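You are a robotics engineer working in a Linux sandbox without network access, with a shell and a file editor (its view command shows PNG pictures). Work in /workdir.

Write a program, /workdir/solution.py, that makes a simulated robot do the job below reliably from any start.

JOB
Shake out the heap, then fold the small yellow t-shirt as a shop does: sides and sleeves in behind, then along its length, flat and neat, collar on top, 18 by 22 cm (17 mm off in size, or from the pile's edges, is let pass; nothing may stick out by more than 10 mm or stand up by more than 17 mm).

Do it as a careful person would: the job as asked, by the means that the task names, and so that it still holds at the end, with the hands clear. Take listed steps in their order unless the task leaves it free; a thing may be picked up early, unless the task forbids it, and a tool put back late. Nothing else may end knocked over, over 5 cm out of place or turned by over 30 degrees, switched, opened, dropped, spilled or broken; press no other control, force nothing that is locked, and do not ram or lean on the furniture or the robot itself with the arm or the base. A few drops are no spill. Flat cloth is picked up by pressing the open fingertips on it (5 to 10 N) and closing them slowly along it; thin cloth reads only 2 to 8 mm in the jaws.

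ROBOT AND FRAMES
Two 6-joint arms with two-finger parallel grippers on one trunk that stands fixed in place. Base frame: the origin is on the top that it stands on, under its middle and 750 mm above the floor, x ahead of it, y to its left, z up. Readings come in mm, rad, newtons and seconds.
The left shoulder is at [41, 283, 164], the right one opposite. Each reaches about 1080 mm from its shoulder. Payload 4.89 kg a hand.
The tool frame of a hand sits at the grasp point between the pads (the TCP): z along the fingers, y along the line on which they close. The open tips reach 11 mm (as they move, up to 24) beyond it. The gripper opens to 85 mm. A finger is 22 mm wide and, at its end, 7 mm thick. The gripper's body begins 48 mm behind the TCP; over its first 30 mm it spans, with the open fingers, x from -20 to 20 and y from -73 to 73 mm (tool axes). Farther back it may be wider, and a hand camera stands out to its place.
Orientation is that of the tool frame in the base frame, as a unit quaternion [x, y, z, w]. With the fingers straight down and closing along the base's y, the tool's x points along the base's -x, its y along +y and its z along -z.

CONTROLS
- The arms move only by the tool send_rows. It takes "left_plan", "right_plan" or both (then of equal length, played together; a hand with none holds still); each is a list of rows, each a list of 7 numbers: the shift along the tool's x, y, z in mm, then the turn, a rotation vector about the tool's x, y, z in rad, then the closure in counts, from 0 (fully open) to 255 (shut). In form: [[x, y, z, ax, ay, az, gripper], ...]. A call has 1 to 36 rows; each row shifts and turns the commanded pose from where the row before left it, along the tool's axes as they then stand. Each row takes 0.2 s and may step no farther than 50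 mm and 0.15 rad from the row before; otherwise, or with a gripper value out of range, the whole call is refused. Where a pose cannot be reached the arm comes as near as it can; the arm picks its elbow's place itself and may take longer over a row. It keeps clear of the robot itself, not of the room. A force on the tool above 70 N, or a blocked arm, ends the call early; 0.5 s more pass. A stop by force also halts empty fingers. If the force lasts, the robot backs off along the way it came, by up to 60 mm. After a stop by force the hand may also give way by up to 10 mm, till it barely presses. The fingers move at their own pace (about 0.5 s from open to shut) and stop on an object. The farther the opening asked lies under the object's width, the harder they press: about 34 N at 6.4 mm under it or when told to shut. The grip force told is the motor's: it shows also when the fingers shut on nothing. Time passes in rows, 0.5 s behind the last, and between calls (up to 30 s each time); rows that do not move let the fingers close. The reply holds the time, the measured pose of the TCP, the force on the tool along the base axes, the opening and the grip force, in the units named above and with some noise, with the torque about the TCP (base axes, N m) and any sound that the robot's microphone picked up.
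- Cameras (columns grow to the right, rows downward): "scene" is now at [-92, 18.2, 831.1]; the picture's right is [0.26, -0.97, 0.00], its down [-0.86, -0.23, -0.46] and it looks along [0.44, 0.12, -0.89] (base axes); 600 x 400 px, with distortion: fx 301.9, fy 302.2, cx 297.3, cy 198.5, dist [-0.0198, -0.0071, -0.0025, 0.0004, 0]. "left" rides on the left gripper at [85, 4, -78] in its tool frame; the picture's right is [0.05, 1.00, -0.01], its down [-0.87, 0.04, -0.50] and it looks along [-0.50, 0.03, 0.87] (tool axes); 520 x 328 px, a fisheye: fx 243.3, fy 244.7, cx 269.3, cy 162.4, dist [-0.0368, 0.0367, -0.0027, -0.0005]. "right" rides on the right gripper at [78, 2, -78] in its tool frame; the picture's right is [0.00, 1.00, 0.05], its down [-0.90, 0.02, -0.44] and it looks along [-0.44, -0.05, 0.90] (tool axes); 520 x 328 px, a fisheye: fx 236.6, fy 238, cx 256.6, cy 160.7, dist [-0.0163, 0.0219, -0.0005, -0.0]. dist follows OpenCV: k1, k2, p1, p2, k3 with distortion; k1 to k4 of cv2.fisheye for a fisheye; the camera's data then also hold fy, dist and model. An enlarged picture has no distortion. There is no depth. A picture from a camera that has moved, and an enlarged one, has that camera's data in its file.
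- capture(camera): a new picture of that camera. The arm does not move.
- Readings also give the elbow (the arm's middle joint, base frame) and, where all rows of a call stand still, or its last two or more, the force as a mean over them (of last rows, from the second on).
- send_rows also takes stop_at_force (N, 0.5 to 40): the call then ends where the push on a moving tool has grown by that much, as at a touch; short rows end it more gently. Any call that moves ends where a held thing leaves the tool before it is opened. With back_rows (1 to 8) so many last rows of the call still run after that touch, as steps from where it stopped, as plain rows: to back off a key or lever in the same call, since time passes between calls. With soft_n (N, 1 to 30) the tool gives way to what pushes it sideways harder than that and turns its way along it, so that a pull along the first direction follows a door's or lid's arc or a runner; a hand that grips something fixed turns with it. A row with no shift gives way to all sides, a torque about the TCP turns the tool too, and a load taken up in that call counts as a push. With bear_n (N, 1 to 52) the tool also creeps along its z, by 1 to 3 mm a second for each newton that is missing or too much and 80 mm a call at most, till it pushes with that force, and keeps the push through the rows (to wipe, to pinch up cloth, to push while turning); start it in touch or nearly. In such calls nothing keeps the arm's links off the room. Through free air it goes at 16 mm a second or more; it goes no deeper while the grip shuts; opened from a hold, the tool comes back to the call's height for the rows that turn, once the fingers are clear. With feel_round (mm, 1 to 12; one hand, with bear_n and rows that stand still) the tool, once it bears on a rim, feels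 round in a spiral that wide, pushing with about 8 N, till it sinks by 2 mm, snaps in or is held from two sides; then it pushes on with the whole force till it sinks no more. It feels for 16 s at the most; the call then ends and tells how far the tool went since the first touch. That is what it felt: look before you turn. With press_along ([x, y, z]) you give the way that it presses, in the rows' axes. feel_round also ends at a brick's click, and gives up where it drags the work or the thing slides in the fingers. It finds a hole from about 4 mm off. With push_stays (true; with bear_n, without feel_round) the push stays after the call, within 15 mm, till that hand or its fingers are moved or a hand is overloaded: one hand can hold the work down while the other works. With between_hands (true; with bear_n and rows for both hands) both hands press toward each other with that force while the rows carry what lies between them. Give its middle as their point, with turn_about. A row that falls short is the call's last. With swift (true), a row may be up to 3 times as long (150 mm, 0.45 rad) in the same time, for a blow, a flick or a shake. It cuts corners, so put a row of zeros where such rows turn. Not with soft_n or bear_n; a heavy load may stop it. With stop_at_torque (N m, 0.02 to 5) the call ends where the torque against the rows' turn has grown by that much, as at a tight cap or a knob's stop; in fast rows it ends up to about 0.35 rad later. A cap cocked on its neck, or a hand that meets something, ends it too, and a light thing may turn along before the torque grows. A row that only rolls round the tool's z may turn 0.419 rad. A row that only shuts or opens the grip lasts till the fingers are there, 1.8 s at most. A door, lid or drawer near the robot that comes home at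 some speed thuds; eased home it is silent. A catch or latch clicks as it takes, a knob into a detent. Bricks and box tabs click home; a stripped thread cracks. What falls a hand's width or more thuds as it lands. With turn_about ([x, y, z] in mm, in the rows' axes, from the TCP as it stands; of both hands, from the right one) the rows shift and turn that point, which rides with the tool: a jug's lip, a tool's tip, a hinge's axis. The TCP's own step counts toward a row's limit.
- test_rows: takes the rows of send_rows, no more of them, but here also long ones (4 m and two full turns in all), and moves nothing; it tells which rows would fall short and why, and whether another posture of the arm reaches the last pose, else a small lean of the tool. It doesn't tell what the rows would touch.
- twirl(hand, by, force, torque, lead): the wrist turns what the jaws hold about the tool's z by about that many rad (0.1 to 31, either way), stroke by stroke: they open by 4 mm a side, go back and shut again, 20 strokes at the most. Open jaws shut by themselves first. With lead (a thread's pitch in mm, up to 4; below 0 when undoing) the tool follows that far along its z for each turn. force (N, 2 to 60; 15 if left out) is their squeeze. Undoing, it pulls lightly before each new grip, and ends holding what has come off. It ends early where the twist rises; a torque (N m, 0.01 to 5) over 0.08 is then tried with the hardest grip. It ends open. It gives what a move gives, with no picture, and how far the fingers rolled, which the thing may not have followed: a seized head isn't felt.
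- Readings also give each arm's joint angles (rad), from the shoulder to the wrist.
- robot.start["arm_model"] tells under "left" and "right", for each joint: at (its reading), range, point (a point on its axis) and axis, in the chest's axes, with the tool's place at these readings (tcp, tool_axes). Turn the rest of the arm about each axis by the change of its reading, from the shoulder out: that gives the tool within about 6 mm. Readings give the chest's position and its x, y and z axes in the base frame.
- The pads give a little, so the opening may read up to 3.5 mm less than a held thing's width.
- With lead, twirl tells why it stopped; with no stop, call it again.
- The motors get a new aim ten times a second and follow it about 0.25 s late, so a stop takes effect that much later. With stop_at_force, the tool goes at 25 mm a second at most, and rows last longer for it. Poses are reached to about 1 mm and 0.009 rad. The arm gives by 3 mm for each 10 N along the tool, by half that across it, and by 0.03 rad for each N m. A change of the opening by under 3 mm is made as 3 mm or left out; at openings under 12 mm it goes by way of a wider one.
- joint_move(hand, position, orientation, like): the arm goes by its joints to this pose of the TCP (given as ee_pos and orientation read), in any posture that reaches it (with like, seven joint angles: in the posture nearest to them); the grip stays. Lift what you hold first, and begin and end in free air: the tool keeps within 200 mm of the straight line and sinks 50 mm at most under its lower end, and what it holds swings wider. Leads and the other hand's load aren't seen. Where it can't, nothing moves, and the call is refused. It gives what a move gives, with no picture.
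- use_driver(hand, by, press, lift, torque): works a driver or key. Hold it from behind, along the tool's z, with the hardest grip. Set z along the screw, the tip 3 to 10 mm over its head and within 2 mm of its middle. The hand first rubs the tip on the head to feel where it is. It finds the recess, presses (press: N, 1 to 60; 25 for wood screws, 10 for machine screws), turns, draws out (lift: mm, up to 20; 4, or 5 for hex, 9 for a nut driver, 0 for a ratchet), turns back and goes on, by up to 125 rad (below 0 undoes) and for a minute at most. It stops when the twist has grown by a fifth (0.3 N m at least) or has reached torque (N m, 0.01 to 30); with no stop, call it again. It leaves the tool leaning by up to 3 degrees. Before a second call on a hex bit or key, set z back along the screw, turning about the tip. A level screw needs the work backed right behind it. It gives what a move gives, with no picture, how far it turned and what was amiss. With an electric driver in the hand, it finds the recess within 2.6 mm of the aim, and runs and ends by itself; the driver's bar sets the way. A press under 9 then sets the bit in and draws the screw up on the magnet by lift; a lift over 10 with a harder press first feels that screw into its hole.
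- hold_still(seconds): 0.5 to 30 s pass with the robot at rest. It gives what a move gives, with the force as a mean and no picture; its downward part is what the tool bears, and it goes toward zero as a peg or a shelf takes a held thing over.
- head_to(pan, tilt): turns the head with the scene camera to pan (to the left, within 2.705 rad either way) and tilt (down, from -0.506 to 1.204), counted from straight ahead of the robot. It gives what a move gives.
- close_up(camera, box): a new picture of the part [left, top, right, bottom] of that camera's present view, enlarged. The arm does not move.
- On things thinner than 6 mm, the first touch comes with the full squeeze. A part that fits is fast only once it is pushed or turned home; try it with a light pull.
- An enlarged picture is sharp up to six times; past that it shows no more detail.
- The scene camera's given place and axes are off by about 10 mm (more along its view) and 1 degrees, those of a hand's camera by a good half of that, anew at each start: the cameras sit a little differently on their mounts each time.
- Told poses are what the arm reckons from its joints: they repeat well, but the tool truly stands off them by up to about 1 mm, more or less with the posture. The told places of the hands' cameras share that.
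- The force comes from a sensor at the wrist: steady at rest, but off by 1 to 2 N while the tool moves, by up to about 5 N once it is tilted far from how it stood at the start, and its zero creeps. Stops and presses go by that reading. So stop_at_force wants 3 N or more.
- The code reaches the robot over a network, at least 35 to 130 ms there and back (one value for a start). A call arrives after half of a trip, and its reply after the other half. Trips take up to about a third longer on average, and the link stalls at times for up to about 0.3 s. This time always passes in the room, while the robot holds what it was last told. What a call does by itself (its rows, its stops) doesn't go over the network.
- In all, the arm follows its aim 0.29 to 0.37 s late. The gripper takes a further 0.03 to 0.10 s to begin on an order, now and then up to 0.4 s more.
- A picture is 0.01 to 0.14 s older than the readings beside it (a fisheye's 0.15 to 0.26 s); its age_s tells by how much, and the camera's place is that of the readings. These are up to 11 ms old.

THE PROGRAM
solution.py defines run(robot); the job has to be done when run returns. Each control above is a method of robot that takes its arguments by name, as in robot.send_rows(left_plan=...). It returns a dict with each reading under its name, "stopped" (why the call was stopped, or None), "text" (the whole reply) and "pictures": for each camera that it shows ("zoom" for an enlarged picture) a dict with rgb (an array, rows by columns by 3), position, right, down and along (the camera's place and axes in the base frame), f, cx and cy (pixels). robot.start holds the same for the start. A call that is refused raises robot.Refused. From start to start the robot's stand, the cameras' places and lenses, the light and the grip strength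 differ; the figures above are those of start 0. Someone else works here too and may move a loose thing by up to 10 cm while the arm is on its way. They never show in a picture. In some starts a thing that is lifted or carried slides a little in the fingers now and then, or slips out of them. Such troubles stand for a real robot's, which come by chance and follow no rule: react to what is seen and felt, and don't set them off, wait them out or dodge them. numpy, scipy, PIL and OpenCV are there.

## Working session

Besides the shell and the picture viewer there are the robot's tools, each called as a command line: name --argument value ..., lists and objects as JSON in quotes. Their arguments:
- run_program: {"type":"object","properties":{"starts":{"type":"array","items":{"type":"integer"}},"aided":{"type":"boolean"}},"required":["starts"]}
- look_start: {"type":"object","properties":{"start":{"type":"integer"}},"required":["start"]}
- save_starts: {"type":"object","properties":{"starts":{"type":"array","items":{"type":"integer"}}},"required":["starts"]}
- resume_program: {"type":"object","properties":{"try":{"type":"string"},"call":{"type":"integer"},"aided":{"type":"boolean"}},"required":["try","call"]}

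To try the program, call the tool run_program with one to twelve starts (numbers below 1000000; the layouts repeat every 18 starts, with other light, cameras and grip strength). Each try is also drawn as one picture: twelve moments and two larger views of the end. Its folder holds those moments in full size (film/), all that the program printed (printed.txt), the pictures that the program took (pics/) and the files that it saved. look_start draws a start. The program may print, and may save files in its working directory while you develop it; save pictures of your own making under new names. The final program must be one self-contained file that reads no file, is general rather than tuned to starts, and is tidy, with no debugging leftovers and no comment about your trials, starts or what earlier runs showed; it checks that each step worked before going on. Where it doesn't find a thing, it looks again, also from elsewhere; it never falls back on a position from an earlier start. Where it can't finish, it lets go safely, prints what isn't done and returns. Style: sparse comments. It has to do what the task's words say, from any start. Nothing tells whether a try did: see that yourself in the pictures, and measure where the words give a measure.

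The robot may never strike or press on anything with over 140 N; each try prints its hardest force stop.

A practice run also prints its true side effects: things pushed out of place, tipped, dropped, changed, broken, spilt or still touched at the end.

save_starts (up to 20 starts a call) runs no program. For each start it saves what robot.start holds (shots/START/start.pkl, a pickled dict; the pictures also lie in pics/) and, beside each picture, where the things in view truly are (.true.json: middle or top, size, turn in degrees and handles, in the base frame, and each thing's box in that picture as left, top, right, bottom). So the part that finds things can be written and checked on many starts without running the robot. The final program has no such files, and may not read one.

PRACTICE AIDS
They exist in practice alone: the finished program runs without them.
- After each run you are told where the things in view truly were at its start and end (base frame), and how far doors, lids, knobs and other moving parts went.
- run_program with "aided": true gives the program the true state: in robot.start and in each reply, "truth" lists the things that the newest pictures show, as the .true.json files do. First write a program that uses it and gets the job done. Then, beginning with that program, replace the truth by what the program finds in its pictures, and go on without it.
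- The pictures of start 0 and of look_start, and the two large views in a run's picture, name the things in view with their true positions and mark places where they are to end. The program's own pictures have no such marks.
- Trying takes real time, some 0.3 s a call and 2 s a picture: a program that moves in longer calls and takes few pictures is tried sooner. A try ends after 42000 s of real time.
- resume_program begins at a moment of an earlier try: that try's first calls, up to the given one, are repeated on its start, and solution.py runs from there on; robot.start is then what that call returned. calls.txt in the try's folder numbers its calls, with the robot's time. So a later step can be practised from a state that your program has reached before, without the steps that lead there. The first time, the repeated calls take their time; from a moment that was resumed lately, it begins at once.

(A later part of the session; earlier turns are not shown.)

```bash
cd /workdir && cat dev/b_shirt.py dev/c_bench.py
```

```text
# ---------------------------------------------------------------- the shirt's outline

# Half of the flat pattern in mm: across from the middle, and up from the hem.
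HALF = np.array([(152, 0), (153, 125), (154, 250), (190, 234), (241, 313), (130, 379), (51, 424)], float)
PATTERN = np.vstack([HALF, [(0, 409)], HALF[::-1] * (-1, 1), [(0, 0)]])
HEM, WAIST, ARMPIT, CUFF_LOW, CUFF_TOP, SHOULDER, NECK = range(7)
NAPE = 7
PATTERN_MIDDLE = np.array([0.0, 215.0])
PRINT_AT = np.array([0.0, 250.0])
STEP = 8.0


def vertex(part, side):
    return part if side > 0 else 2 * NAPE - part


def turned(points, angle):
    c, s = np.cos(angle), np.sin(angle)
    return points @ np.array([[c, s], [-s, c]])


def area_of(polygon):
    return cv2.contourArea(polygon.astype(np.float32), True)


def normals_of(ring, span=1):
    along = np.roll(ring, -span, 0) - np.roll(ring, span, 0)
    return along[:, ::-1] * (1, -1) / np.maximum(norm(along), 1e-9)[:, None]


def edge_weights():
    """Rows that mix the pattern's vertices into evenly spaced points of its edge."""
    run = np.r_[0, np.cumsum(norm(np.roll(PATTERN, -1, 0) - PATTERN))]
    marks = np.arange(STEP / 2, run[-1], STEP)
    return np.stack([np.interp(marks, run, np.r_[column, column[0]]) for column in np.eye(len(PATTERN))], 1)


def stiffness():
    """Inverse covariance of the vertices' shifts: the body warps smoothly, the sleeves more freely."""
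    apart = norm(PATTERN[:, None] - PATTERN)
    cuff = (np.abs(PATTERN[:, 0]) > 170).astype(float)
    spread = (30 ** 2 * np.exp(-(apart / 450) ** 2) + 7 ** 2 * np.exp(-(apart / 130) ** 2)
              + 14 ** 2 * np.outer(cuff, cuff) * (apart < 150) + np.diag(4 ** 2 + 9 ** 2 * cuff))
    return np.kron(np.linalg.inv(spread), np.eye(2))


EDGE = edge_weights()
STIFFNESS = stiffness()


class Sight:
    """The shirt as it lies in one picture."""

    def __init__(self, grid, rgb, mask):
        self.grid, self.rgb, self.mask = grid, rgb, mask
        self.depth = grid.depth(mask)
        ring = ndimage.gaussian_filter1d(grid.outline(mask), 1.0, axis=0, mode="wrap")
        ring = spaced(ring if area_of(ring) > 0 else ring[::-1], STEP / 2)
        self.normals = normals_of(ring, 2)
        self.ring = ring + self.normals * grid.cell / 2
        self.middle = grid.xy[mask].mean(0)
        self.cover = mask.sum() * grid.cell ** 2 / area_of(PATTERN)
        patch = find_print(rgb, mask, 80 / grid.cell ** 2)
        self.print = grid.xy[patch].mean(0) if patch.any() else None

    def inside(self, points):
        return self.grid.sample(self.depth, points)

    def nearest(self, point, depth):
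        """The closest place that lies so deep within the outline."""
        places = self.grid.xy[np.abs(self.depth - min(depth, self.depth.max())) < 0.6 * self.grid.cell]
        return places[norm(places - point).argmin()]

    def creases(self):
        """Long straight stretches of the outline, as (point, inward normal)."""
        found = []
        for angle in np.radians(np.arange(0, 360, 2)):
            out = heading(angle)
            reach = self.ring @ out
            on = (reach > reach.max() - 22) & (self.normals @ out > 0.9)
            if on.sum() * STEP / 2 > 90:
                level = np.median(reach[on])
                found.append((np.exp(-((reach[on] - level) / 6) ** 2).sum(), angle, level))
        kept = []
        for _, angle, level in sorted(found, reverse=True):
            if all(abs(wrap(angle - other)) > 0.4 for other, _ in kept):
                kept.append((angle, level))
        return [(heading(angle) * (level + 3), -heading(angle)) for angle, level in kept[:4]]


def mirrored(points, vectors, crease):
    """Folds what lies beyond the crease back over it."""
    if crease is None:
        return points, vectors, np.zeros(points.shape[:-1], bool)
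    origin, inward = crease
    depth = (points - origin) @ inward
    over = depth < 0
    return (points - 2 * (depth * over)[..., None] * inward,
            vectors - 2 * ((vectors @ inward) * over)[..., None] * inward, over)


class Fit:
    """The pattern, flat or folded once, bent to match an outline."""

    def __init__(self, sight, place, angle, crease):
        self.sight, self.angle, self.crease = sight, angle, crease
        self.rigid = turned(PATTERN - PATTERN_MIDDLE, angle) + place
        self.flat = self.rigid.copy()
        ring, normals = sight.ring[::2], sight.normals[::2]
        on_crease = np.zeros(len(ring), bool)
        if crease is not None:
            on_crease = ((ring - crease[0]) @ crease[1] < 16) & (normals @ crease[1] < -0.75)
        seen = np.hstack([ring, 22 * normals])
        for slack in (30, 22, 16, 12, 10):
            self.bend(seen[~on_crease], slack)
        points, outward, _ = self.edge()
        marks = np.hstack([points, 22 * outward])
        misses = cKDTree(marks).query(seen)[0]
        polygon = self.flat.astype(np.float32)
        for i in np.flatnonzero(on_crease):
            misses[i] = min(misses[i], 4 + max(0, -cv2.pointPolygonTest(polygon, tuple(ring[i]), True)))
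        shift = (self.flat - self.rigid).ravel()
        self.matched = cKDTree(seen).query(marks)[0] < 14
        self.misfit = (STEP * (1 - np.exp(-(misses / 15) ** 2)).sum()
                       + STEP * np.clip((-sight.inside(points) - 4) / 12, 0, 2).sum() + 4 * shift @ STIFFNESS @ shift)
        if sight.print is not None:
            expected = mirrored(turned(PRINT_AT - PATTERN_MIDDLE, angle) + place, np.zeros(2), crease)[0]
            self.misfit += 3 * np.clip(norm(expected - sight.print) - 35, 0, 100)

    def edge(self):
        points = EDGE @ self.flat
        return mirrored(points, normals_of(points), self.crease)

    def bend(self, seen, slack):
        points, outward, _ = self.edge()
        apart, index = cKDTree(np.hstack([points, 22 * outward])).query(seen)
        errors = ((seen[:, :2] - points[index]) * outward[index]).sum(1)
        weights = np.exp(-(apart / (1.5 * slack)) ** 2)
        depth = self.sight.inside(points)
        off = np.flatnonzero(depth < -3)
        index, errors = np.r_[index, off], np.r_[errors, depth[off]]
        weights = np.r_[weights, np.exp(-(depth[off] / (2.5 * slack)) ** 2)] / 8 ** 2
        J = (EDGE[index][:, :, None] * normals_of(EDGE @ self.flat)[index][:, None]).reshape(len(index), -1)
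        shift = (self.flat - self.rigid).ravel()
        step = np.linalg.solve((J.T * weights) @ J + STIFFNESS, (J.T * weights) @ errors - STIFFNESS @ shift)
        self.flat = self.flat + step.reshape(-1, 2)

    def unfolded(self, spot):
        """Where a spot near the pattern's edge would lie without the crease."""
        mix = EDGE[norm(EDGE @ PATTERN - spot).argmin()]
        return mix @ self.flat + turned(spot - mix @ PATTERN, self.angle)

    def point(self, spot):
        return mirrored(self.unfolded(spot), np.zeros(2), self.crease)[0]

    def face_up(self, spots):
        """Whether these spots lie in one sheet with the print that is seen."""
        if self.sight.print is None or self.crease is None:
            return self.sight.print is not None
        depths = (np.array([self.unfolded(spot) for spot in (*spots, PRINT_AT)]) - self.crease[0]) @ self.crease[1]
        return depths.min() > 25 or depths.max() < -25

    def shows(self, spot, radius):
        """The share of the pattern's edge round that spot which is seen in the outline."""
        return self.matched[norm(EDGE @ PATTERN - spot) < radius].mean()

    def single(self, spot):
        """Whether no other part of the shirt lies on or under that spot, a folded tip aside."""
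        if self.crease is None:
            return True
        point = self.unfolded(spot)
        twin = point - 2 * ((point - self.crease[0]) @ self.crease[1]) * self.crease[1]
        return norm(twin - point) < 50 or cv2.pointPolygonTest(self.flat.astype(np.float32), tuple(twin), True) < -22

    def overhang(self, spots):
        """How far the other sheet reaches over the line between these spots, to hang on it when they are lifted."""
        if self.crease is None:
            return 0.0
        depths = (np.array([self.unfolded(spot) for spot in spots]) - self.crease[0]) @ self.crease[1]
        if depths.min() < -25 and depths.max() > 25:
            return 0.0
        a, b = map(self.point, spots)
        points, _, over = self.edge()
        outward = perp(unit(b - a)) * np.sign(perp(b - a) @ (a - self.sight.middle))
        return ((points[over == (depths.sum() > 0)] - a) @ outward).max(initial=0.0)


def rough_poses(sight, crease, count=6):
    """Promising (place, angle) of the pattern, by sliding its edge over the outline unfolded at the crease."""
    cell, bins, span, pad = 8.0, 24, 34, 36
    steps = np.arange(-span - pad, span + pad + 1) * cell
    places = sight.middle + np.stack(np.meshgrid(steps, steps, indexing="ij"), -1)
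    usable = np.ones(len(sight.ring), bool)
    if crease is not None:
        usable = ((sight.ring - crease[0]) @ crease[1] > 16) | (sight.normals @ crease[1] > -0.75)
    folded = mirrored(places, places, crease)[0]
    apart, index = cKDTree(sight.ring[usable]).query(folded, distance_upper_bound=50)
    facing = mirrored(places, np.vstack([sight.normals[usable], (0, 0)])[index], crease)[1]
    outside = np.clip((-sight.inside(folded) - 12) / 25, 0, 1.5)
    maps = [(np.exp(-(apart / 16) ** 2) * np.maximum(facing @ heading(2 * np.pi * b / bins), 0) ** 4
             - outside).astype(np.float32) for b in range(bins)]
    edge = (EDGE @ PATTERN - PATTERN_MIDDLE)[::2]
    angles = np.radians(np.arange(0, 360, 6))
    scores = np.zeros((len(angles), 2 * span + 1, 2 * span + 1), np.float32)
    for score, angle in zip(scores, angles):
        points = turned(edge, angle)
        outward = normals_of(points)
        which = np.round(np.arctan2(outward[:, 1], outward[:, 0]) * bins / (2 * np.pi)).astype(int) % bins
        for (i, j), b in zip(np.round(points / cell).astype(int) + pad, which):
            score += maps[b][i:i + 2 * span + 1, j:j + 2 * span + 1]
    scores -= 100 * mirrored(places, places, crease)[2][pad:-pad, pad:-pad]
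    peaks = np.argwhere(scores == ndimage.maximum_filter(scores, (5, 9, 9), mode=("wrap", "nearest", "nearest")))
    peaks = peaks[np.argsort(-scores[tuple(peaks.T)])[:count]]
    return [(places[i + pad, j + pad], angles[a]) for a, i, j in peaks]


def best_fit(sight, creases):
    fits = [Fit(sight, place, angle, crease) for crease in creases for place, angle in rough_poses(sight, crease)]
    return min(fits, key=lambda fit: fit.misfit + 40 * (fit.crease is not None))


# ---------------------------------------------------------------- the work place

HEAD_TILT = 1.0
TRAVEL = 380.0
TOUCH = 6.0
PRESS = 7.5
HELD = 1.2
WELL_HELD = 1.85
PAT_HEIGHT = 8.0


class Grip:
    """A pinch that ends at `spot`; the open fingers stand `offset` from it, tilted about their closing line."""

    def __init__(self, spot, yaw, opening=40.0, offset=None, lean=(0.0, 0.0), tilt=0.0):
        self.spot, self.yaw, self.opening, self.lean, self.tilt = np.asarray(spot, float), yaw, opening, lean, tilt
        self.offset = 5 * heading(yaw) if offset is None else offset

    @classmethod
    def at_edge(cls, edge, outward, bite, slant=0.0):
        """The inner finger stays put `bite` within the edge while the outer one sweeps the edge up to it."""
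        opening = bite + 9
        return cls(edge - bite * outward, angle_of(perp(outward)), opening, outward * (opening / 2 - 2), -slant * outward)

    @classmethod
    def at_tip(cls, sight, spot, yaw):
        """No wider than lets a finger come down on the cloth."""
        for opening in (40.0, 36.0, 32.0, 28.0, 24.0):
            grip = cls(spot, yaw, opening)
            if sight.inside(spot + grip.offset + np.outer((0.5, -0.5), opening * perp(heading(yaw)))).max() > -3:
                break
        return grip

    def facing(self, yaw, tilt):
        return Grip(self.spot, yaw, self.opening, self.offset, self.lean, tilt)

    def shut(self, z):
        return pose(self.spot, z + 11 * abs(np.sin(self.tilt)), self.yaw, self.lean + self.tilt * heading(self.yaw))

    def way(self, table):
        low = 1.5 + norm(self.lean) * self.opening / 2
        return [moved(self.shut(table), self.offset, up, self.opening, seconds) for up, seconds in ((120, 0), (20, 0), (low, 0.3))]


def retreat(now, opening=28.0):
    """Opens, draws back along the fingers and rises."""
    back, up = -unit(now[LEAN]) * np.sin(norm(now[LEAN])), np.cos(norm(now[LEAN]))
    loose = moved(now, 3 * back, 4 + abs(back @ perp(heading(now[YAW]))) * opening / 2, opening, 0.3)
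    clear = moved(loose, 45 * back, 45 * up, seconds=0.3)
    return [loose, moved(loose, 4 * back, 4 * up, seconds=0.3), clear, moved(clear, up=70)]


def with_retreat(ways):
    return {h: way + retreat(way[-1])[2:] for h, way in ways.items()}


def either_way(grips):
    """The ways to deal the grips out to the hands."""
    return [dict(zip(hands, grips)) for hands in (HANDS, HANDS[::-1])]


class Bench:
    """The table, the camera over it, and the basic things that the hands do there."""

    def __init__(self, robot):
        self.robot = robot
        self.rig = Rig(robot)
        self.grid = Grid(2.0, (-120.0, 860.0), (-600.0, 600.0))
        self.correction = np.zeros(6)
        self.z = 0.0
        self.last_alarm = np.zeros(2)
        self.camera = self.tone = self.top = self.brink = self.clear = self.free = None
        self.rest = {h: pose((410, SIDE[h] * 190), 340, -SIDE[h] * 0.8, opening=36) for h in HANDS}
        self.aside = {h: pose((420, SIDE[h] * 430), 340, -SIDE[h] * 0.8, opening=36) for h in HANDS}

    def corrected(self, pic, correction=None):
        correction = self.correction if correction is None else correction
        turn = Rot.from_rotvec(correction[:3])
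        axes = {name: turn.apply(pic[name]) for name in ("right", "down", "along")}
        return {**pic, **axes, "position": pic["position"] + correction[3:]}

    def overview(self):
        self.camera = self.corrected(self.robot.capture(camera="scene")["pictures"]["scene"])
        return self.camera

    def enlarged(self, points, margin):
        reply = self.robot.close_up(camera="scene", box=box_round(self.camera, points, margin))
        note_truth(reply)  #D
        return self.corrected(reply["pictures"]["zoom"])

    def map_table(self, pic):
        polygon, self.tone = find_table(pic, self.z)
        self.top = self.grid.fill(polygon)
        self.brink = self.grid.depth(self.top)
        xy = self.grid.xy
        clear = norm(xy) > 60
        free = self.top & ~((xy[..., 0] < 90) & (np.abs(xy[..., 1]) < 35))
        for h, arm in self.rig.arm.items():
            clear &= np.abs(xy - arm.base[:2]).max(-1) > 100
            _, middles, radii = arm.posture(self.rest[h][None])
            for middle, radius in zip(middles[0], radii):
                gain = (pic["position"][2] - self.z) / max(pic["position"][2] - middle[2], 1)
                if gain < 2:
                    shadow = pic["position"] + gain * (middle - pic["position"])
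                    free &= norm(xy - shadow[:2]) > gain * radius
        self.clear, self.free = self.grid.depth(clear), self.grid.depth(free & clear)

    def on_table(self, spot):
        return self.grid.sample(self.brink, spot) > 12

    def survey(self):
        """Finds the table, its height by touch, and the camera's true place from the fingertips."""
        self.robot.head_to(pan=0.0, tilt=HEAD_TILT)
        self.rig.go({h: [moved(self.rest[h], opening=0)] for h in HANDS}, TRAVEL)
        first = self.overview()
        self.map_table(first)
        marks, heights, tried = [], [], []
        for _ in range(3):
            for lift, wish in ((140, (170, 150)), (45, (500, 260))):
                marks += self.show_fingertips(lift, wish, tried)
            heights += self.touch_table()
            self.park(opening=0)
            lowest = sorted(heights)[:2]
            if len(marks) >= 3 and len(lowest) == 2 and lowest[1] - lowest[0] < 2.5:
                break
        if not heights:
            raise Setback("the table's top was not felt")
        self.z = float(np.mean([z for z in heights if z < min(heights) + 2.5]))

        def errors(c, used):
            seen = [(project(self.corrected(pic, c), tip) - pixel) * norm(tip - pic["position"]) / pic["f"]
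                    for pic, tip, pixel in used]
            return np.concatenate([c[:3] / 0.02, c[3:] / 12, *seen])

        subsets = [used for count in range(max(len(marks) - 2, 0), len(marks) + 1)
                   for used in itertools.combinations(marks, count)]
        fits = [least_squares(errors, np.zeros(6), x_scale=[0.01] * 3 + [10] * 3, args=(used,)) for used in subsets]
        self.correction = min(fits, key=lambda fit: fit.cost - 5 * len(fit.fun)).x
        log("survey", heights, np.round(self.correction, 4).tolist(), errors(self.correction, marks)[6:])  #D
        self.map_table(self.corrected(first))

    def show_fingertips(self, lift, wish, tried):
        pic = self.overview()
        cloth = rough_cloth(self.grid.view(pic, self.z), self.tone, self.top)
        clear = np.minimum(self.free, -self.grid.depth(cloth) - (70 if lift < 100 else 0))
        eye = pic["position"]
        backs = self.grid.xy[::10, ::10][clear[::10, ::10] > 40]
        spots = backs + (eye[:2] - backs) * lift / eye[2]
        ways = {}
        for h in HANDS:
            for spot in spots[np.argsort(norm(spots - np.multiply(wish, (1, SIDE[h]))))][:200]:
                toward = unit(eye[:2] - spot)
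                shown = pose(spot, lift, angle_of(-toward), 0.45 * toward)
                way = [moved(shown, up=160 - lift), shown]
                if all(norm(spot - old) > 30 for old in tried) and self.rig.room({**ways, h: way}) > 10:
                    ways[h] = way
                    tried.append(spot)
                    break
        if ways:
            self.rig.go(ways, TRAVEL)
        marks = []
        for h in ways:
            tcp = np.array(self.rig.reading[h + "_ee_pos"])
            turn = Rot.from_quat(self.rig.reading[h + "_orientation"])
            tip = tcp + turn.apply(TIP * UP)
            zoom = self.enlarged(tip, 34)
            offset, match = fingertip_offset(zoom, tcp, turn)
            log("tip", h, tip, offset, match)  #D
            if match > 0.52:
                marks.append((zoom, tip, project(zoom, tip) + offset))
        return marks

    def touch_table(self):
        rig, heights = self.rig, []
        for h in HANDS:
            if rig.pose[h][2] < 100:
                rig.go({h: [pose(rig.pose[h], 20, rig.pose[h][YAW])]})
                if rig.go({h: [moved(rig.pose[h], up=-45)]}, 12, ramp=0, stop_at_force=4) and rig.pose[h][2] < 15:
                    heights.append(float(rig.pose[h][2]))
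        return heights

    def park(self, first=None, opening=36.0):
        """Brings the hands, after the ways `first`, to where they hide nothing."""
        rig = self.rig
        if first is None:
            if all(norm(rig.pose[h][:3] - self.rest[h][:3]) < 5 for h in HANDS):
                return
            first = {h: [moved(p, up=max(self.z + 130 - p[2], 0))] for h, p in rig.pose.items()}
        start = {h: first[h][-1] for h in HANDS}
        rest = {h: moved(self.rest[h], opening=opening) for h in HANDS}
        options = [{h: [rest[h]] for h in HANDS}]
        options += [{h: [self.aside[h]] * 2 + [rest[h]], OTHER[h]: [start[OTHER[h]]] + [rest[OTHER[h]]] * 2} for h in HANDS]
        options += [{h: [moved(start[h], (ahead, SIDE[h] * 90), 90), rest[h]] for h in HANDS} for ahead in (0, 90)]
        ways = max(options, key=lambda ways: min(rig.room(ways, start), 3))
        if rig.room(ways, start) < 3: log("PARK ROOM", rig.room(ways, start))  #D
        rig.go({h: first[h] + ways[h] for h in HANDS}, TRAVEL)

    def look(self, thickness=3.0):
        """Parks the hands and finds the shirt; if it isn't seen, looks again with the arms swung aside."""
        self.park()
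        for _ in range(2):
            wide = self.grid.view(self.overview(), self.z + thickness)
            rough = rough_cloth(wide, self.tone, self.top)
            if rough.sum() * self.grid.cell ** 2 > 6000:
                ring = self.grid.outline(rough)
                pic = self.enlarged(np.column_stack([ring, np.full(len(ring), self.z + thickness)]), 10)
                rgb = self.grid.view(pic, self.z + thickness)
                mask = find_cloth(wide, self.tone, self.top, rgb)
                if mask.sum() > 0.8 * rough.sum():
                    keep(self, pic)  #D
                    return Sight(self.grid, rgb, mask)
            self.rig.go({h: [self.aside[h]] for h in HANDS}, TRAVEL)
        raise Setback("the shirt is not in sight")

    def with_idle(self, ways):
        """Sends a hand that has no way of its own aside."""
        count = len(next(iter(ways.values())))
        return {h: ways.get(h, [self.aside[h]] * count) for h in HANDS}

    def share_out(self, deals, then, tilts=(0.0,)):
        """Picks a deal and gives each grip a turn and a tilt, so that the way `then(hand, grips)` can follow."""
        rig, best = self.rig, (0.0, None, None)
        for given in deals:
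            hands, choices = list(given), []
            for h, grip in given.items():
                bearing = rig.arm[h].bearing(grip.spot)
                twist = wrap(grip.yaw - bearing, np.pi)
                choices.append([])
                for turn, tilt in itertools.product((twist, twist - np.copysign(np.pi, twist)), tilts):
                    g = grip.facing(bearing + turn, tilt)
                    after = then(h, {**given, h: g})
                    keys = [self.rest[h]] + g.way(self.z)[::2] + after
                    room, *spheres = rig.hull(h, keys + retreat(keys[-1])[2:] * bool(keys[-1][2] < 100))
                    effort = 0.03 * abs(g.yaw - self.rest[h][YAW]) + norm(g.spot - self.rest[h][:2]) / 10000 + tilt ** 2
                    if room > 0:
                        choices[-1].append((room, effort + 0.3 * abs(tilt), spheres, g, after))
                if not choices[-1]:
                    break
            for chosen in itertools.product(*choices):
                rooms, efforts, hulls, held, ways = zip(*chosen)
                if 2 + min(*rooms, 20) / 20 - sum(efforts) <= best[0]:
                    continue
                idle = OTHER[hands[0]]
                other = hulls[1] if len(hulls) == 2 else rig.arm[idle].posture(self.aside[idle][None])[1:]
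                room = min(*rooms, gap(*hulls[0], *other))
                ease = 2 + min(room, 20) / 20 - sum(efforts)
                if room > 0 and ease > best[0]:
                    best = (ease, dict(zip(hands, held)), dict(zip(hands, ways)))
        return best

    def check_unmoved(self, sight):
        rgb = self.grid.view(self.overview(), self.z + 3)
        bright = rgb[..., 0] > 0.6 * np.median(sight.rgb[sight.mask, 0])
        yellow = opened((yellowness(rgb) > self.tone + 0.2) & bright & self.top, 2)
        astray = (yellow & (sight.depth < -8) & (sight.depth > -130)).sum() * self.grid.cell ** 2
        log("astray", astray)  #D
        if astray > 600 and norm(sight.middle - self.last_alarm) > 5:
            self.last_alarm = sight.middle
            raise Setback("the shirt has been moved")

    def pinch(self, held, sight, by_touch=False):
        rig = self.rig
        rig.go(self.with_idle({h: g.way(self.z)[:1] for h, g in held.items()}), TRAVEL)
        self.check_unmoved(sight)
        if by_touch:
            rig.go({h: [moved(g.way(self.z)[1], up=15)] for h, g in held.items()}, TRAVEL)
            rig.go({h: g.way(self.z)[2:] for h, g in held.items()}, 25, ramp=0, stop_at_force=TOUCH)
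        else:
            rig.go({h: g.way(self.z)[1:] for h, g in held.items()}, TRAVEL)
        status("down")  #D
        shut = [0, 0, 0, 0.2, 0.4, 0.6, 0.8, 1]
        stopped = rig.play({h: [moved(rig.pose[h], -s * g.offset, opening=(1 - s) * g.opening) for s in shut]
                            for h, g in held.items()}, bear_n=PRESS)
        status("pinched")  #D
        if stopped:
            raise Setback(stopped)
        self.check_hold(held, WELL_HELD)

    def check_hold(self, hands, least=HELD):
        for h in hands:
            if self.rig.width(h) < least:
                raise Setback(f"the {h} hand holds no cloth")

    def let_go(self, hands, opening=28.0):
        now = self.rig.pose
        self.park({h: retreat(now[h], opening) if h in hands else [now[h]] * 4 for h in HANDS})

    def pat(self, spots, yaw, opening):
        """Presses the fingertips down on each spot."""
        def way(hand, held):
            return [pose(spot, self.z + up, held[hand].yaw, held[hand].shut(0)[LEAN], opening, 0.25)
                    for spot in spots for up in (55, PAT_HEIGHT, PAT_HEIGHT, 55)]

        _, held, ways = self.share_out(either_way([Grip(spots[0], yaw)]), way, (0.0, 0.2, -0.2))
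        if not held:
            raise Setback("the shirt is out of reach")
        self.rig.go(self.with_idle({h: [moved(way[0], up=50)] for h, way in ways.items()}), TRAVEL)
        self.rig.go(ways)
        self.park()

    def look_down(self, middle, radius):
        """Three pictures by a hand's camera, taken side by side over `middle`."""
        rig, options = self.rig, []
        for h, twist in itertools.product(HANDS, np.radians(np.arange(-165, 180, 15))):
            yaw = rig.arm[h].bearing(middle) + twist
            way = [pose(middle + 53 * heading(yaw) + aside * perp(heading(yaw)), self.z + 310, yaw, -0.26 * heading(yaw), FULL_OPENING)
                   for aside in (-70, 0, 70)]
            if rig.room(self.with_idle({h: way})) > 10:
                options.append((abs(yaw - self.rest[h][YAW]) + norm(way[1][:2] - self.rest[h][:2]) / 300, h, way))
        if not options:
            raise Setback("no hand can look down on the shirt")
        _, h, way = min(options, key=lambda option: option[0])
        circle = np.array([at(middle + radius * heading(angle), self.z) for angle in np.linspace(0, 2 * np.pi, 32)])
        wide, pictures = None, []
        for stop in way:
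            rig.go(self.with_idle({h: [stop, moved(stop, seconds=0.3)]}), TRAVEL)
            wide = wide or self.robot.capture(camera=h)["pictures"][h]
            box = box_round(wide, circle - (stop - way[0])[:3], 0)
            pictures.append(self.robot.close_up(camera=h, box=box)["pictures"]["zoom"])
        self.park()
        keep_relief(self, pictures, middle)  #D
        return pictures

    def make_room(self):
        """Steps each hand the way that leaves the arms most room."""
        rig = self.rig
        for h in HANDS:
            steps = [moved(rig.pose[h], 50 * heading(angle), up) for up in (35, 4) for angle in np.radians(range(0, 360, 45))]
            with contextlib.suppress(Setback):
                rig.go({h: [max(steps, key=lambda step: rig.room({h: [step]}, {h: step}))]})

    def put_down(self):
        """Lowers whatever is still held onto the table, lets go and parks."""
        rig = self.rig
        holding = [h for h in HANDS if rig.pose[h][OPENING] < 1 and rig.width(h) >= HELD and rig.pose[h][2] > self.z + 95]
        if holding:
            with contextlib.suppress(Setback):
                rig.go({h: [moved(rig.pose[h], up=self.z + 90 - rig.pose[h][2])] for h in holding})
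        for _ in range(4):
            try:
                return self.let_go(HANDS, 50.0)
            except Setback:
                log("STUCK", rig.reading["text"].replace("\n", "|"))  #D
                self.make_room()
```

```bash
cd /workdir && sed -n 1,330p dev/d_job.py
```

```text
# ---------------------------------------------------------------- folding

SIZE = np.array([180.0, 220.0])
WIDTH = 173.0  # from crease to crease; the rounded edges add to it
THICKNESS = (3.0, 4.0, 5.0, 12.0)  # of the outline, after each fold
ACROSS, UPWARD = np.eye(2)


class Frame:
    """The shirt's own axes on the table: across from its middle line, and up from its hem."""

    def __init__(self, origin, axis):
        self.origin, self.axis = origin, unit(axis)
        self.across = -perp(self.axis)

    @classmethod
    def of(cls, vertices):
        def mean(part):
            return (vertices[vertex(part, 1)] + vertices[vertex(part, -1)]) / 2
        return cls(mean(HEM), mean(NECK) - mean(HEM))

    def to_table(self, points):
        points = np.asarray(points, float)
        return self.origin + points[..., :1] * self.across + points[..., 1:] * self.axis

    def to_shirt(self, points):
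        return (points - self.origin) @ np.stack([self.across, self.axis], 1)

    def edge(self, sight, starts, way):
        """Where lines from the starts leave the outline for the last time, all in the shirt's axes."""
        points = np.asarray(starts, float)[:, None] + np.arange(400.0, 0, -1)[:, None] * way
        last = (sight.inside(self.to_table(points)) > 0).argmax(1)
        return points[np.arange(len(points)), last] + way / 2

    def side(self, sight, side, heights):
        return self.edge(sight, np.outer(heights, UPWARD), side * ACROSS)[:, 0]

    def centred(self, heights, middles):
        slope, offset = np.polyfit(heights, middles, 1)
        return Frame(self.to_table((offset, 0)), self.axis + slope * self.across)


def texture(rgb):
    grey = np.log(rgb.astype(np.float32).sum(2) + 30)
    fine = cv2.GaussianBlur(grey, (0, 0), 0.8) - cv2.GaussianBlur(grey, (0, 0), 8)
    fine /= np.sqrt(cv2.GaussianBlur(fine * fine, (0, 0), 10) + 1e-5)
    return np.clip(128 + 45 * fine, 0, 255).astype(np.uint8)


class Packet:
    """The folded shirt, measured in three pictures taken side by side from above."""

    RADIUS = 170.0

    def __init__(self, pictures, sight, axis, table):
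        bounds = [(c - self.RADIUS, c + self.RADIUS) for c in sight.middle]
        grid, level = Grid(1.0, *bounds), table + 14
        rgb = cv2.GaussianBlur(grid.view(pictures[1], level), (0, 0), 0.7)
        rough = grid.depth(grid.fill(cv2.convexHull(sight.ring.astype(np.float32))[:, 0]))
        labels = np.select([rough > 18, rough > 0, rough > -20], [cv2.GC_FGD, cv2.GC_PR_FGD, cv2.GC_PR_BGD], cv2.GC_BGD)
        labels = cv2.grabCut(rgb, labels.astype(np.uint8), None, None, None, 4, cv2.GC_INIT_WITH_MASK)[0]
        self.sight = Sight(grid, rgb, ndimage.binary_fill_holes(main_blob(opened(labels & 1, 2), rough > 0)))
        self.face_up = sight.print is not None or self.sight.print is not None
        self.measure_outline(axis)
        self.measure_top(pictures, Grid(0.5, *bounds), level)

    def measure_outline(self, axis):
        """`size` spans the sides' usual edges, `bounds` all of the cloth, and `jut` is the most by which it passes an edge."""
        middle, _, degrees = cv2.minAreaRect(self.sight.ring.astype(np.float32))
        self.frame = Frame(np.array(middle), turned(axis, wrap(np.radians(degrees) - angle_of(axis), np.pi / 2)))
        self.bounds = np.ptp(self.frame.to_shirt(self.sight.ring), axis=0)
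        edges = np.zeros((2, 2))
        for i, j in itertools.product((0, 1), (0, 1)):
            way = np.eye(2)[i] * (1, -1)[j]
            starts = np.outer(np.linspace(-0.42, 0.42, 40), perp(way) * self.bounds)
            edges[i, j] = np.median(self.frame.edge(self.sight, starts, way) @ way)
        self.size, self.jut = edges.sum(1), (self.bounds[:, None] / 2 - edges).max()
        self.edges = edges  #D

    def measure_top(self, pictures, fine, level):
        """`rise` is how far the highest place stands over the usual top, and `peaks` are the high places."""
        eye, mask = pictures[1]["position"], self.sight.mask
        matcher = cv2.DISOpticalFlow_create(cv2.DISOPTICAL_FLOW_PRESET_MEDIUM)
        matcher.setFinestScale(0)
        matcher.setPatchSize(16)
        matcher.setPatchStride(4)
        views, heights = [texture(fine.view(pic, level)) for pic in pictures], []
        for k in (0, 2):
            flow = -fine.cell * matcher.calc(views[1], views[k], None)[::2, ::2, ::-1]
            base = (eye - pictures[k]["position"])[:2]
            share = flow @ base / (base @ base)
            height = (eye[2] - level) * share / (1 + share)
            heights.append(height - np.median(height[mask]))
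        agreed = np.minimum(np.mean(heights, 0), np.min(heights, 0) + 2)
        relief = np.where(self.sight.depth > 7, ndimage.median_filter(agreed, 5), -30)
        self.rise = relief.max()
        self.peaks = self.sight.grid.xy[(relief == ndimage.maximum_filter(relief, 31)) & (relief > 7)]
        self.peaks = [p for i, p in enumerate(self.peaks) if not (norm(self.peaks[:i] - p) < 15).any()]
        self.relief = relief  #D

    def __str__(self):
        return (f"the folded shirt measures {self.size[0]:.0f} by {self.size[1]:.0f} mm; "
                f"cloth sticks out by {self.jut:.0f} mm and stands up by {self.rise:.0f} mm at most")

    def flaws(self, margin=0.0):
        """What keeps it from passing with so many mm to spare."""
        checks = {"its size is off": np.abs([self.size - SIZE, self.bounds - SIZE]).max() + margin > 17,
                  "cloth sticks out": self.jut + margin > 10,
                  "cloth stands up": self.rise + margin > 17,
                  "its front is not on top": not self.face_up}
        return [flaw for flaw, found in checks.items() if found]


def arc(start, line, outward, table, style, lean, steps):
    """The way of a hand that folds what it holds over the line through `line`."""
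    rise, bend, layers = style
    radius = (start[:2] - line) @ outward
    turn = 2 * wrap(angle_of(perp(outward)) - start[YAW], np.pi)
    end = table + layers + 9 * np.sin(lean) + 11 * np.sin(norm(start[LEAN]))
    way = []
    for share in np.arange(1, steps + 1) / steps:
        gone = (2 * radius - bend) * (1 - np.cos(np.pi * share)) / 2
        z = start[2] + share * (end - start[2]) + rise * radius * np.sin(np.pi * share)
        way.append(pose(start[:2] - gone * outward, z, start[YAW] + share * turn,
                        start[LEAN] + share * lean * outward, seconds=2.0 / steps))
    return way


# The arc's height as a share of its radius, the cloth that the bend takes up, and the height to let go at.
SIDE_FOLD = (0.8, 7.0, 9.0)
LENGTH_FOLD = (0.75, 8.0, 12.0)
LEANS = (0.7, 0.4, 0.1)
TILTS = (0.0, 0.2, -0.2, 0.4, -0.4, 0.6, -0.6)
DEEPER = (0.0, 5.0, -3.0, 9.0)
SIDE_HEIGHTS = np.arange(30.0, 361, 15)


class Folder:
    def __init__(self, bench):
        self.bench, self.rig = bench, bench.rig
        self.axis = None
        self.tries = 0

    def plan(self, grips, line, outward, style, ahead):
        """A plan made `ahead` is coarser, and keeps the steepest tilts in reserve."""
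        steps, tilts = (2, TILTS[:5]) if ahead else (8, TILTS)
        z, best = self.bench.z, (0.0, None, None)
        for lean in LEANS:
            loss = 1.5 * (LEANS[0] - lean)
            if best[0] < 2.8 - loss:
                ease, held, ways = self.bench.share_out(
                    either_way(grips), lambda h, held: arc(held[h].shut(z + 2), line, outward, z, style, lean, steps), tilts)
                if held and max(ease - loss, 0.01) > best[0]:
                    best = (max(ease - loss, 0.01), held, ways)
        return best

    def side_plan(self, frame, side, hem, cuff, deeper=0.0, ahead=False):
        outward = side * frame.across
        grips = [Grip.at_edge(frame.to_table(edge), outward, bite + deeper) for edge, bite in ((hem, 24), (cuff, 30))]
        return self.plan(grips, frame.origin + outward * (WIDTH / 2 - 3), outward, SIDE_FOLD, ahead)

    def length_plan(self, frame, shoulders, line, deeper=0.0, ahead=False):
        grips = [Grip.at_edge(edge, frame.axis, 28 + deeper, 0.08) for edge in frame.to_table(shoulders)]
        return self.plan(grips, frame.to_table((0, line)), frame.axis, LENGTH_FOLD, ahead)

    def ease(self, frame, side):
        """How freely the arms could go on folding a shirt that lay there with that side still open."""
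        first = self.side_plan(frame, side, (HALF[HEM] + (4, 16)) * (side, 1), (HALF[CUFF_TOP] + (10, 0)) * (side, 1), ahead=True)[0]
        return first and min(first, self.length_plan(frame, [(68, 422), (-68, 422)], 216, ahead=True)[0])

    def carry_out(self, held, ways, sight, frame):
        self.axis = frame.axis
        self.tries += 1
        if not held:
            self.tries = len(DEEPER)
            raise Setback("the fold is out of reach")
        show(sight, None, [g.spot for g in held.values()] + [w[-1][:2] for w in ways.values()], "fold %.1f %s" % (norm(ways["left"][-1][LEAN]), [g.tilt for g in held.values()]))  #D
        self.bench.pinch(held, sight)
        snap(self.bench)  #D
        self.rig.go(ways, 170)
        status("folded")  #D
        snap(self.bench)  #D
        self.bench.check_hold(held)
        self.bench.let_go(held)
        self.tries = 0

    def half_folded(self, fit, slack):
        """The frame and the open side of a shirt that lies flat on its front with one side folded in, else None."""
        if fit is None or fit.crease is None or fit.sight.print is not None:
            return None
        sight, frame = fit.sight, Frame.of(fit.flat)
        if abs(fit.crease[1] @ frame.across) < 0.98:
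            return None
        side = np.sign(fit.crease[1] @ frame.across)
        frame = frame.centred(SIDE_HEIGHTS, frame.side(sight, -side, SIDE_HEIGHTS) + side * WIDTH / 2)
        crease = -side * frame.side(sight, -side, SIDE_HEIGHTS) - WIDTH / 2
        body = side * frame.side(sight, side, SIDE_HEIGHTS[SIDE_HEIGHTS < 200])
        hem = frame.edge(sight, [(side * x, 100) for x in range(-75, 130, 15)], -UPWARD)[:, 1]
        reach, top = (frame.to_shirt(sight.ring) * (side, 1)).max(0)
        log("half", fit.misfit, "crease", crease.astype(int), "body", body.astype(int), "hem", hem.astype(int), reach, top)  #D
        collar = frame.to_shirt(fit.flat[[vertex(NECK, 1), vertex(NECK, -1)]])[:, 0].mean()
        errors = [np.abs(crease).max() / 11, abs(body.mean() - HALF[WAIST, 0] - 3) / 17, np.ptp(body) / 20, np.ptp(hem) / 24, abs(collar) / 14]
        log("errors", np.array(errors) * 10)  #D
        return (frame, side) if max(errors) < slack and reach - body[-1] > 60 else None

    def fold_side(self, sight, frame, side):
        ring = frame.to_shirt(sight.ring) * (side, 1)
        reach = ring[:, 0].max()
        cuff = (side * reach, ring[ring[:, 0] > reach - 25, 1].mean())
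        width = frame.side(sight, side, [35])[0]
        corner, landing = frame.edge(sight, [(width - side * 18, 100), (side * 20, 100)], -UPWARD)[:, 1]
        hem = (frame.side(sight, side, [corner + 16])[0], corner + 16)
        _, held, ways = self.side_plan(frame, side, hem, cuff, DEEPER[self.tries])
        if held:
            h = min(held, key=lambda h: held[h].spot @ frame.axis)
            flush = np.clip(landing - corner + 2, 0, 12) * frame.axis
            ways[h] = [moved(p, flush * (i + 1) / len(ways[h]), seconds=p[SECONDS]) for i, p in enumerate(ways[h])]
        self.carry_out(held, ways, sight, frame)

    def strip(self, sight, slack):
        """The frame of a shirt that has both sides folded in evenly, else None."""
        frame = Frame(sight.middle - 210 * self.axis, self.axis)
        for _ in range(2):
            sides = np.array([frame.side(sight, s, SIDE_HEIGHTS) for s in (1, -1)])
            frame = frame.centred(SIDE_HEIGHTS, sides.mean(0))
        hem = frame.edge(sight, [(x, 100) for x in range(-75, 76, 15)], -UPWARD)[:, 1]
        log("strip", *sides.astype(int), hem.astype(int))  #D
        if np.abs(np.abs(sides) - WIDTH / 2).max() < 11 * slack and np.ptp(hem) < 24 * slack and sight.print is None:
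            return Frame(frame.to_table((0, np.median(hem))), frame.axis)
        return None

    def fold_length(self, sight, frame):
        top = frame.to_shirt(sight.ring)[:, 1].max()
        shoulders = frame.edge(sight, [(68, 250), (-68, 250)], UPWARD)
        log("top", top, shoulders)  #D
        _, held, ways = self.length_plan(frame, shoulders, top / 2 - 2, DEEPER[self.tries])
        self.carry_out(held, ways, sight, frame)

    def pat_over(self, frame, rows, aside):
        spots = frame.to_table([(x * (-1) ** i, y) for i, y in enumerate(rows) for x in (-aside, aside)])
        self.bench.pat(spots, angle_of(frame.axis), 37)

    def flatten(self, sight):
        """Pats the packet down, all over and then where it still stands up, and measures it."""
        bench = self.bench
        self.pat_over(Frame(sight.middle, self.axis), np.linspace(-66, 90, 5), 44)
        for left in (2, 1, 0):
            sight = bench.look(THICKNESS[-1])
            packet = Packet(bench.look_down(sight.middle, Packet.RADIUS), sight, self.axis, bench.z)
            show_packet(packet)  #D
            if packet.rise < 10 or not left:
                return packet
            bench.pat(packet.peaks[:8], angle_of(self.axis), 8)


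# ---------------------------------------------------------------- shaking out

HANG_AT = np.array([300.0, 0.0])
LONGEST = 540.0
DRAG = 30.0
UNKNOWN_BY_ONE = np.array([(-30, -40), (30, -40), (100, 300), (50, 460), (-50, 460), (-100, 300)], float)
BODY = PATTERN[np.abs(PATTERN[:, 0]) < 170]
INSET = 13.0
SPOTS = {"corner": (138, 15), "hem": (85, 18), "cuff": (224, 309), "shoulder": (123, 368), "yoke": (85, 389), "neck": (49, 409)}
# Spots worth holding together, whether on the same side (1) or not (-1), and how good that is.
FOLD_LINE = ("hem", "yoke", 1)
PAIRS = {FOLD_LINE: 5.0, ("corner", "yoke", 1): 3.0, ("corner", "shoulder", 1): 2.7, ("corner", "neck", 1): 2.6,
         ("corner", "cuff", 1): 1.9, ("corner", "cuff", -1): 1.7, ("shoulder", "shoulder", -1): 1.6,
         ("cuff", "cuff", -1): 1.3, ("corner", "corner", -1): 1.2,
         ("corner", "neck", -1): 1.1, ("cuff", "neck", -1): 1.0}


def frees_hem(name):
    return name in PAIRS and name[0] not in ("hem", "corner")


class Hold:
    """Cloth carried by one or both hands, on a line that runs from the right hand to the left one."""

    def __init__(self, twist, span, angle=np.pi / 2):
        self.hands, self.twist, self.span, self.angle = list(twist), twist, span, angle

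    @classmethod
    def of(cls, held, sight):
        spots = [held[h].spot for h in HANDS if h in held]
        line = spots[0] - spots[1] if len(spots) == 2 else perp(sight.middle - spots[0])
        angle = np.pi / 2 + wrap(angle_of(line) - np.pi / 2)
        twist = {h: np.pi * np.round((g.yaw - angle) / np.pi) for h, g in held.items()}
        return cls(twist, norm(line)) if len(spots) == 2 else cls(twist, 0.0, angle)

    def ways(self, stages):
        """Stages are (middle, z, angle of the line, lean)."""
        return {h: [pose(middle + SIDE[h] * heading(angle) * self.span / 2, z, angle + self.twist[h], lean)
                    for middle, z, angle, lean in stages] for h in self.hands}


class Pick:
    """A way to pick the shirt up: grips, their `spots` in the pattern if known, and the lay that is to follow if fixed."""

    def __init__(self, worth, name, grips, spots=None, sign=0, lay=()):
        self.worth, self.name, self.grips, self.spots, self.sign, self.lay = worth, name, grips, spots, sign, lay


def hanging(points, spots):
    """Points of the pattern as (toward the first spot, down from the fingertips) when it is pinched up at two spots."""
    along, middle = unit(spots[0] - spots[1]), spots.mean(0)
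    below = perp(along) * np.sign(perp(along) @ (PATTERN_MIDDLE - middle))
    return (points - middle) @ np.stack([along, below], 1) - (0, 12)


def hanging_shape(spots, span, pattern=PATTERN):
    if span == 0:
        return UNKNOWN_BY_ONE
    if spots is None:
        drop = np.clip(650 - 0.7 * span, 280, 440)
        points = np.array([(190, 0.6 * drop), (110, drop), (-110, drop), (-190, 0.6 * drop)])
    else:
        points = hanging(pattern, spots)
        points[:, 1] = np.abs(points[:, 1])
    points = np.vstack([points, (span / 2 + INSET, -25), (-span / 2 - INSET, -25)])
    return cv2.convexHull(points.astype(np.float32))[:, 0].astype(float)


class Spreader:
    """Lifts the shirt by the best places in sight, shakes it and lays it out again."""

    def __init__(self, bench, folder):
        self.bench, self.rig, self.folder = bench, bench.rig, folder
```

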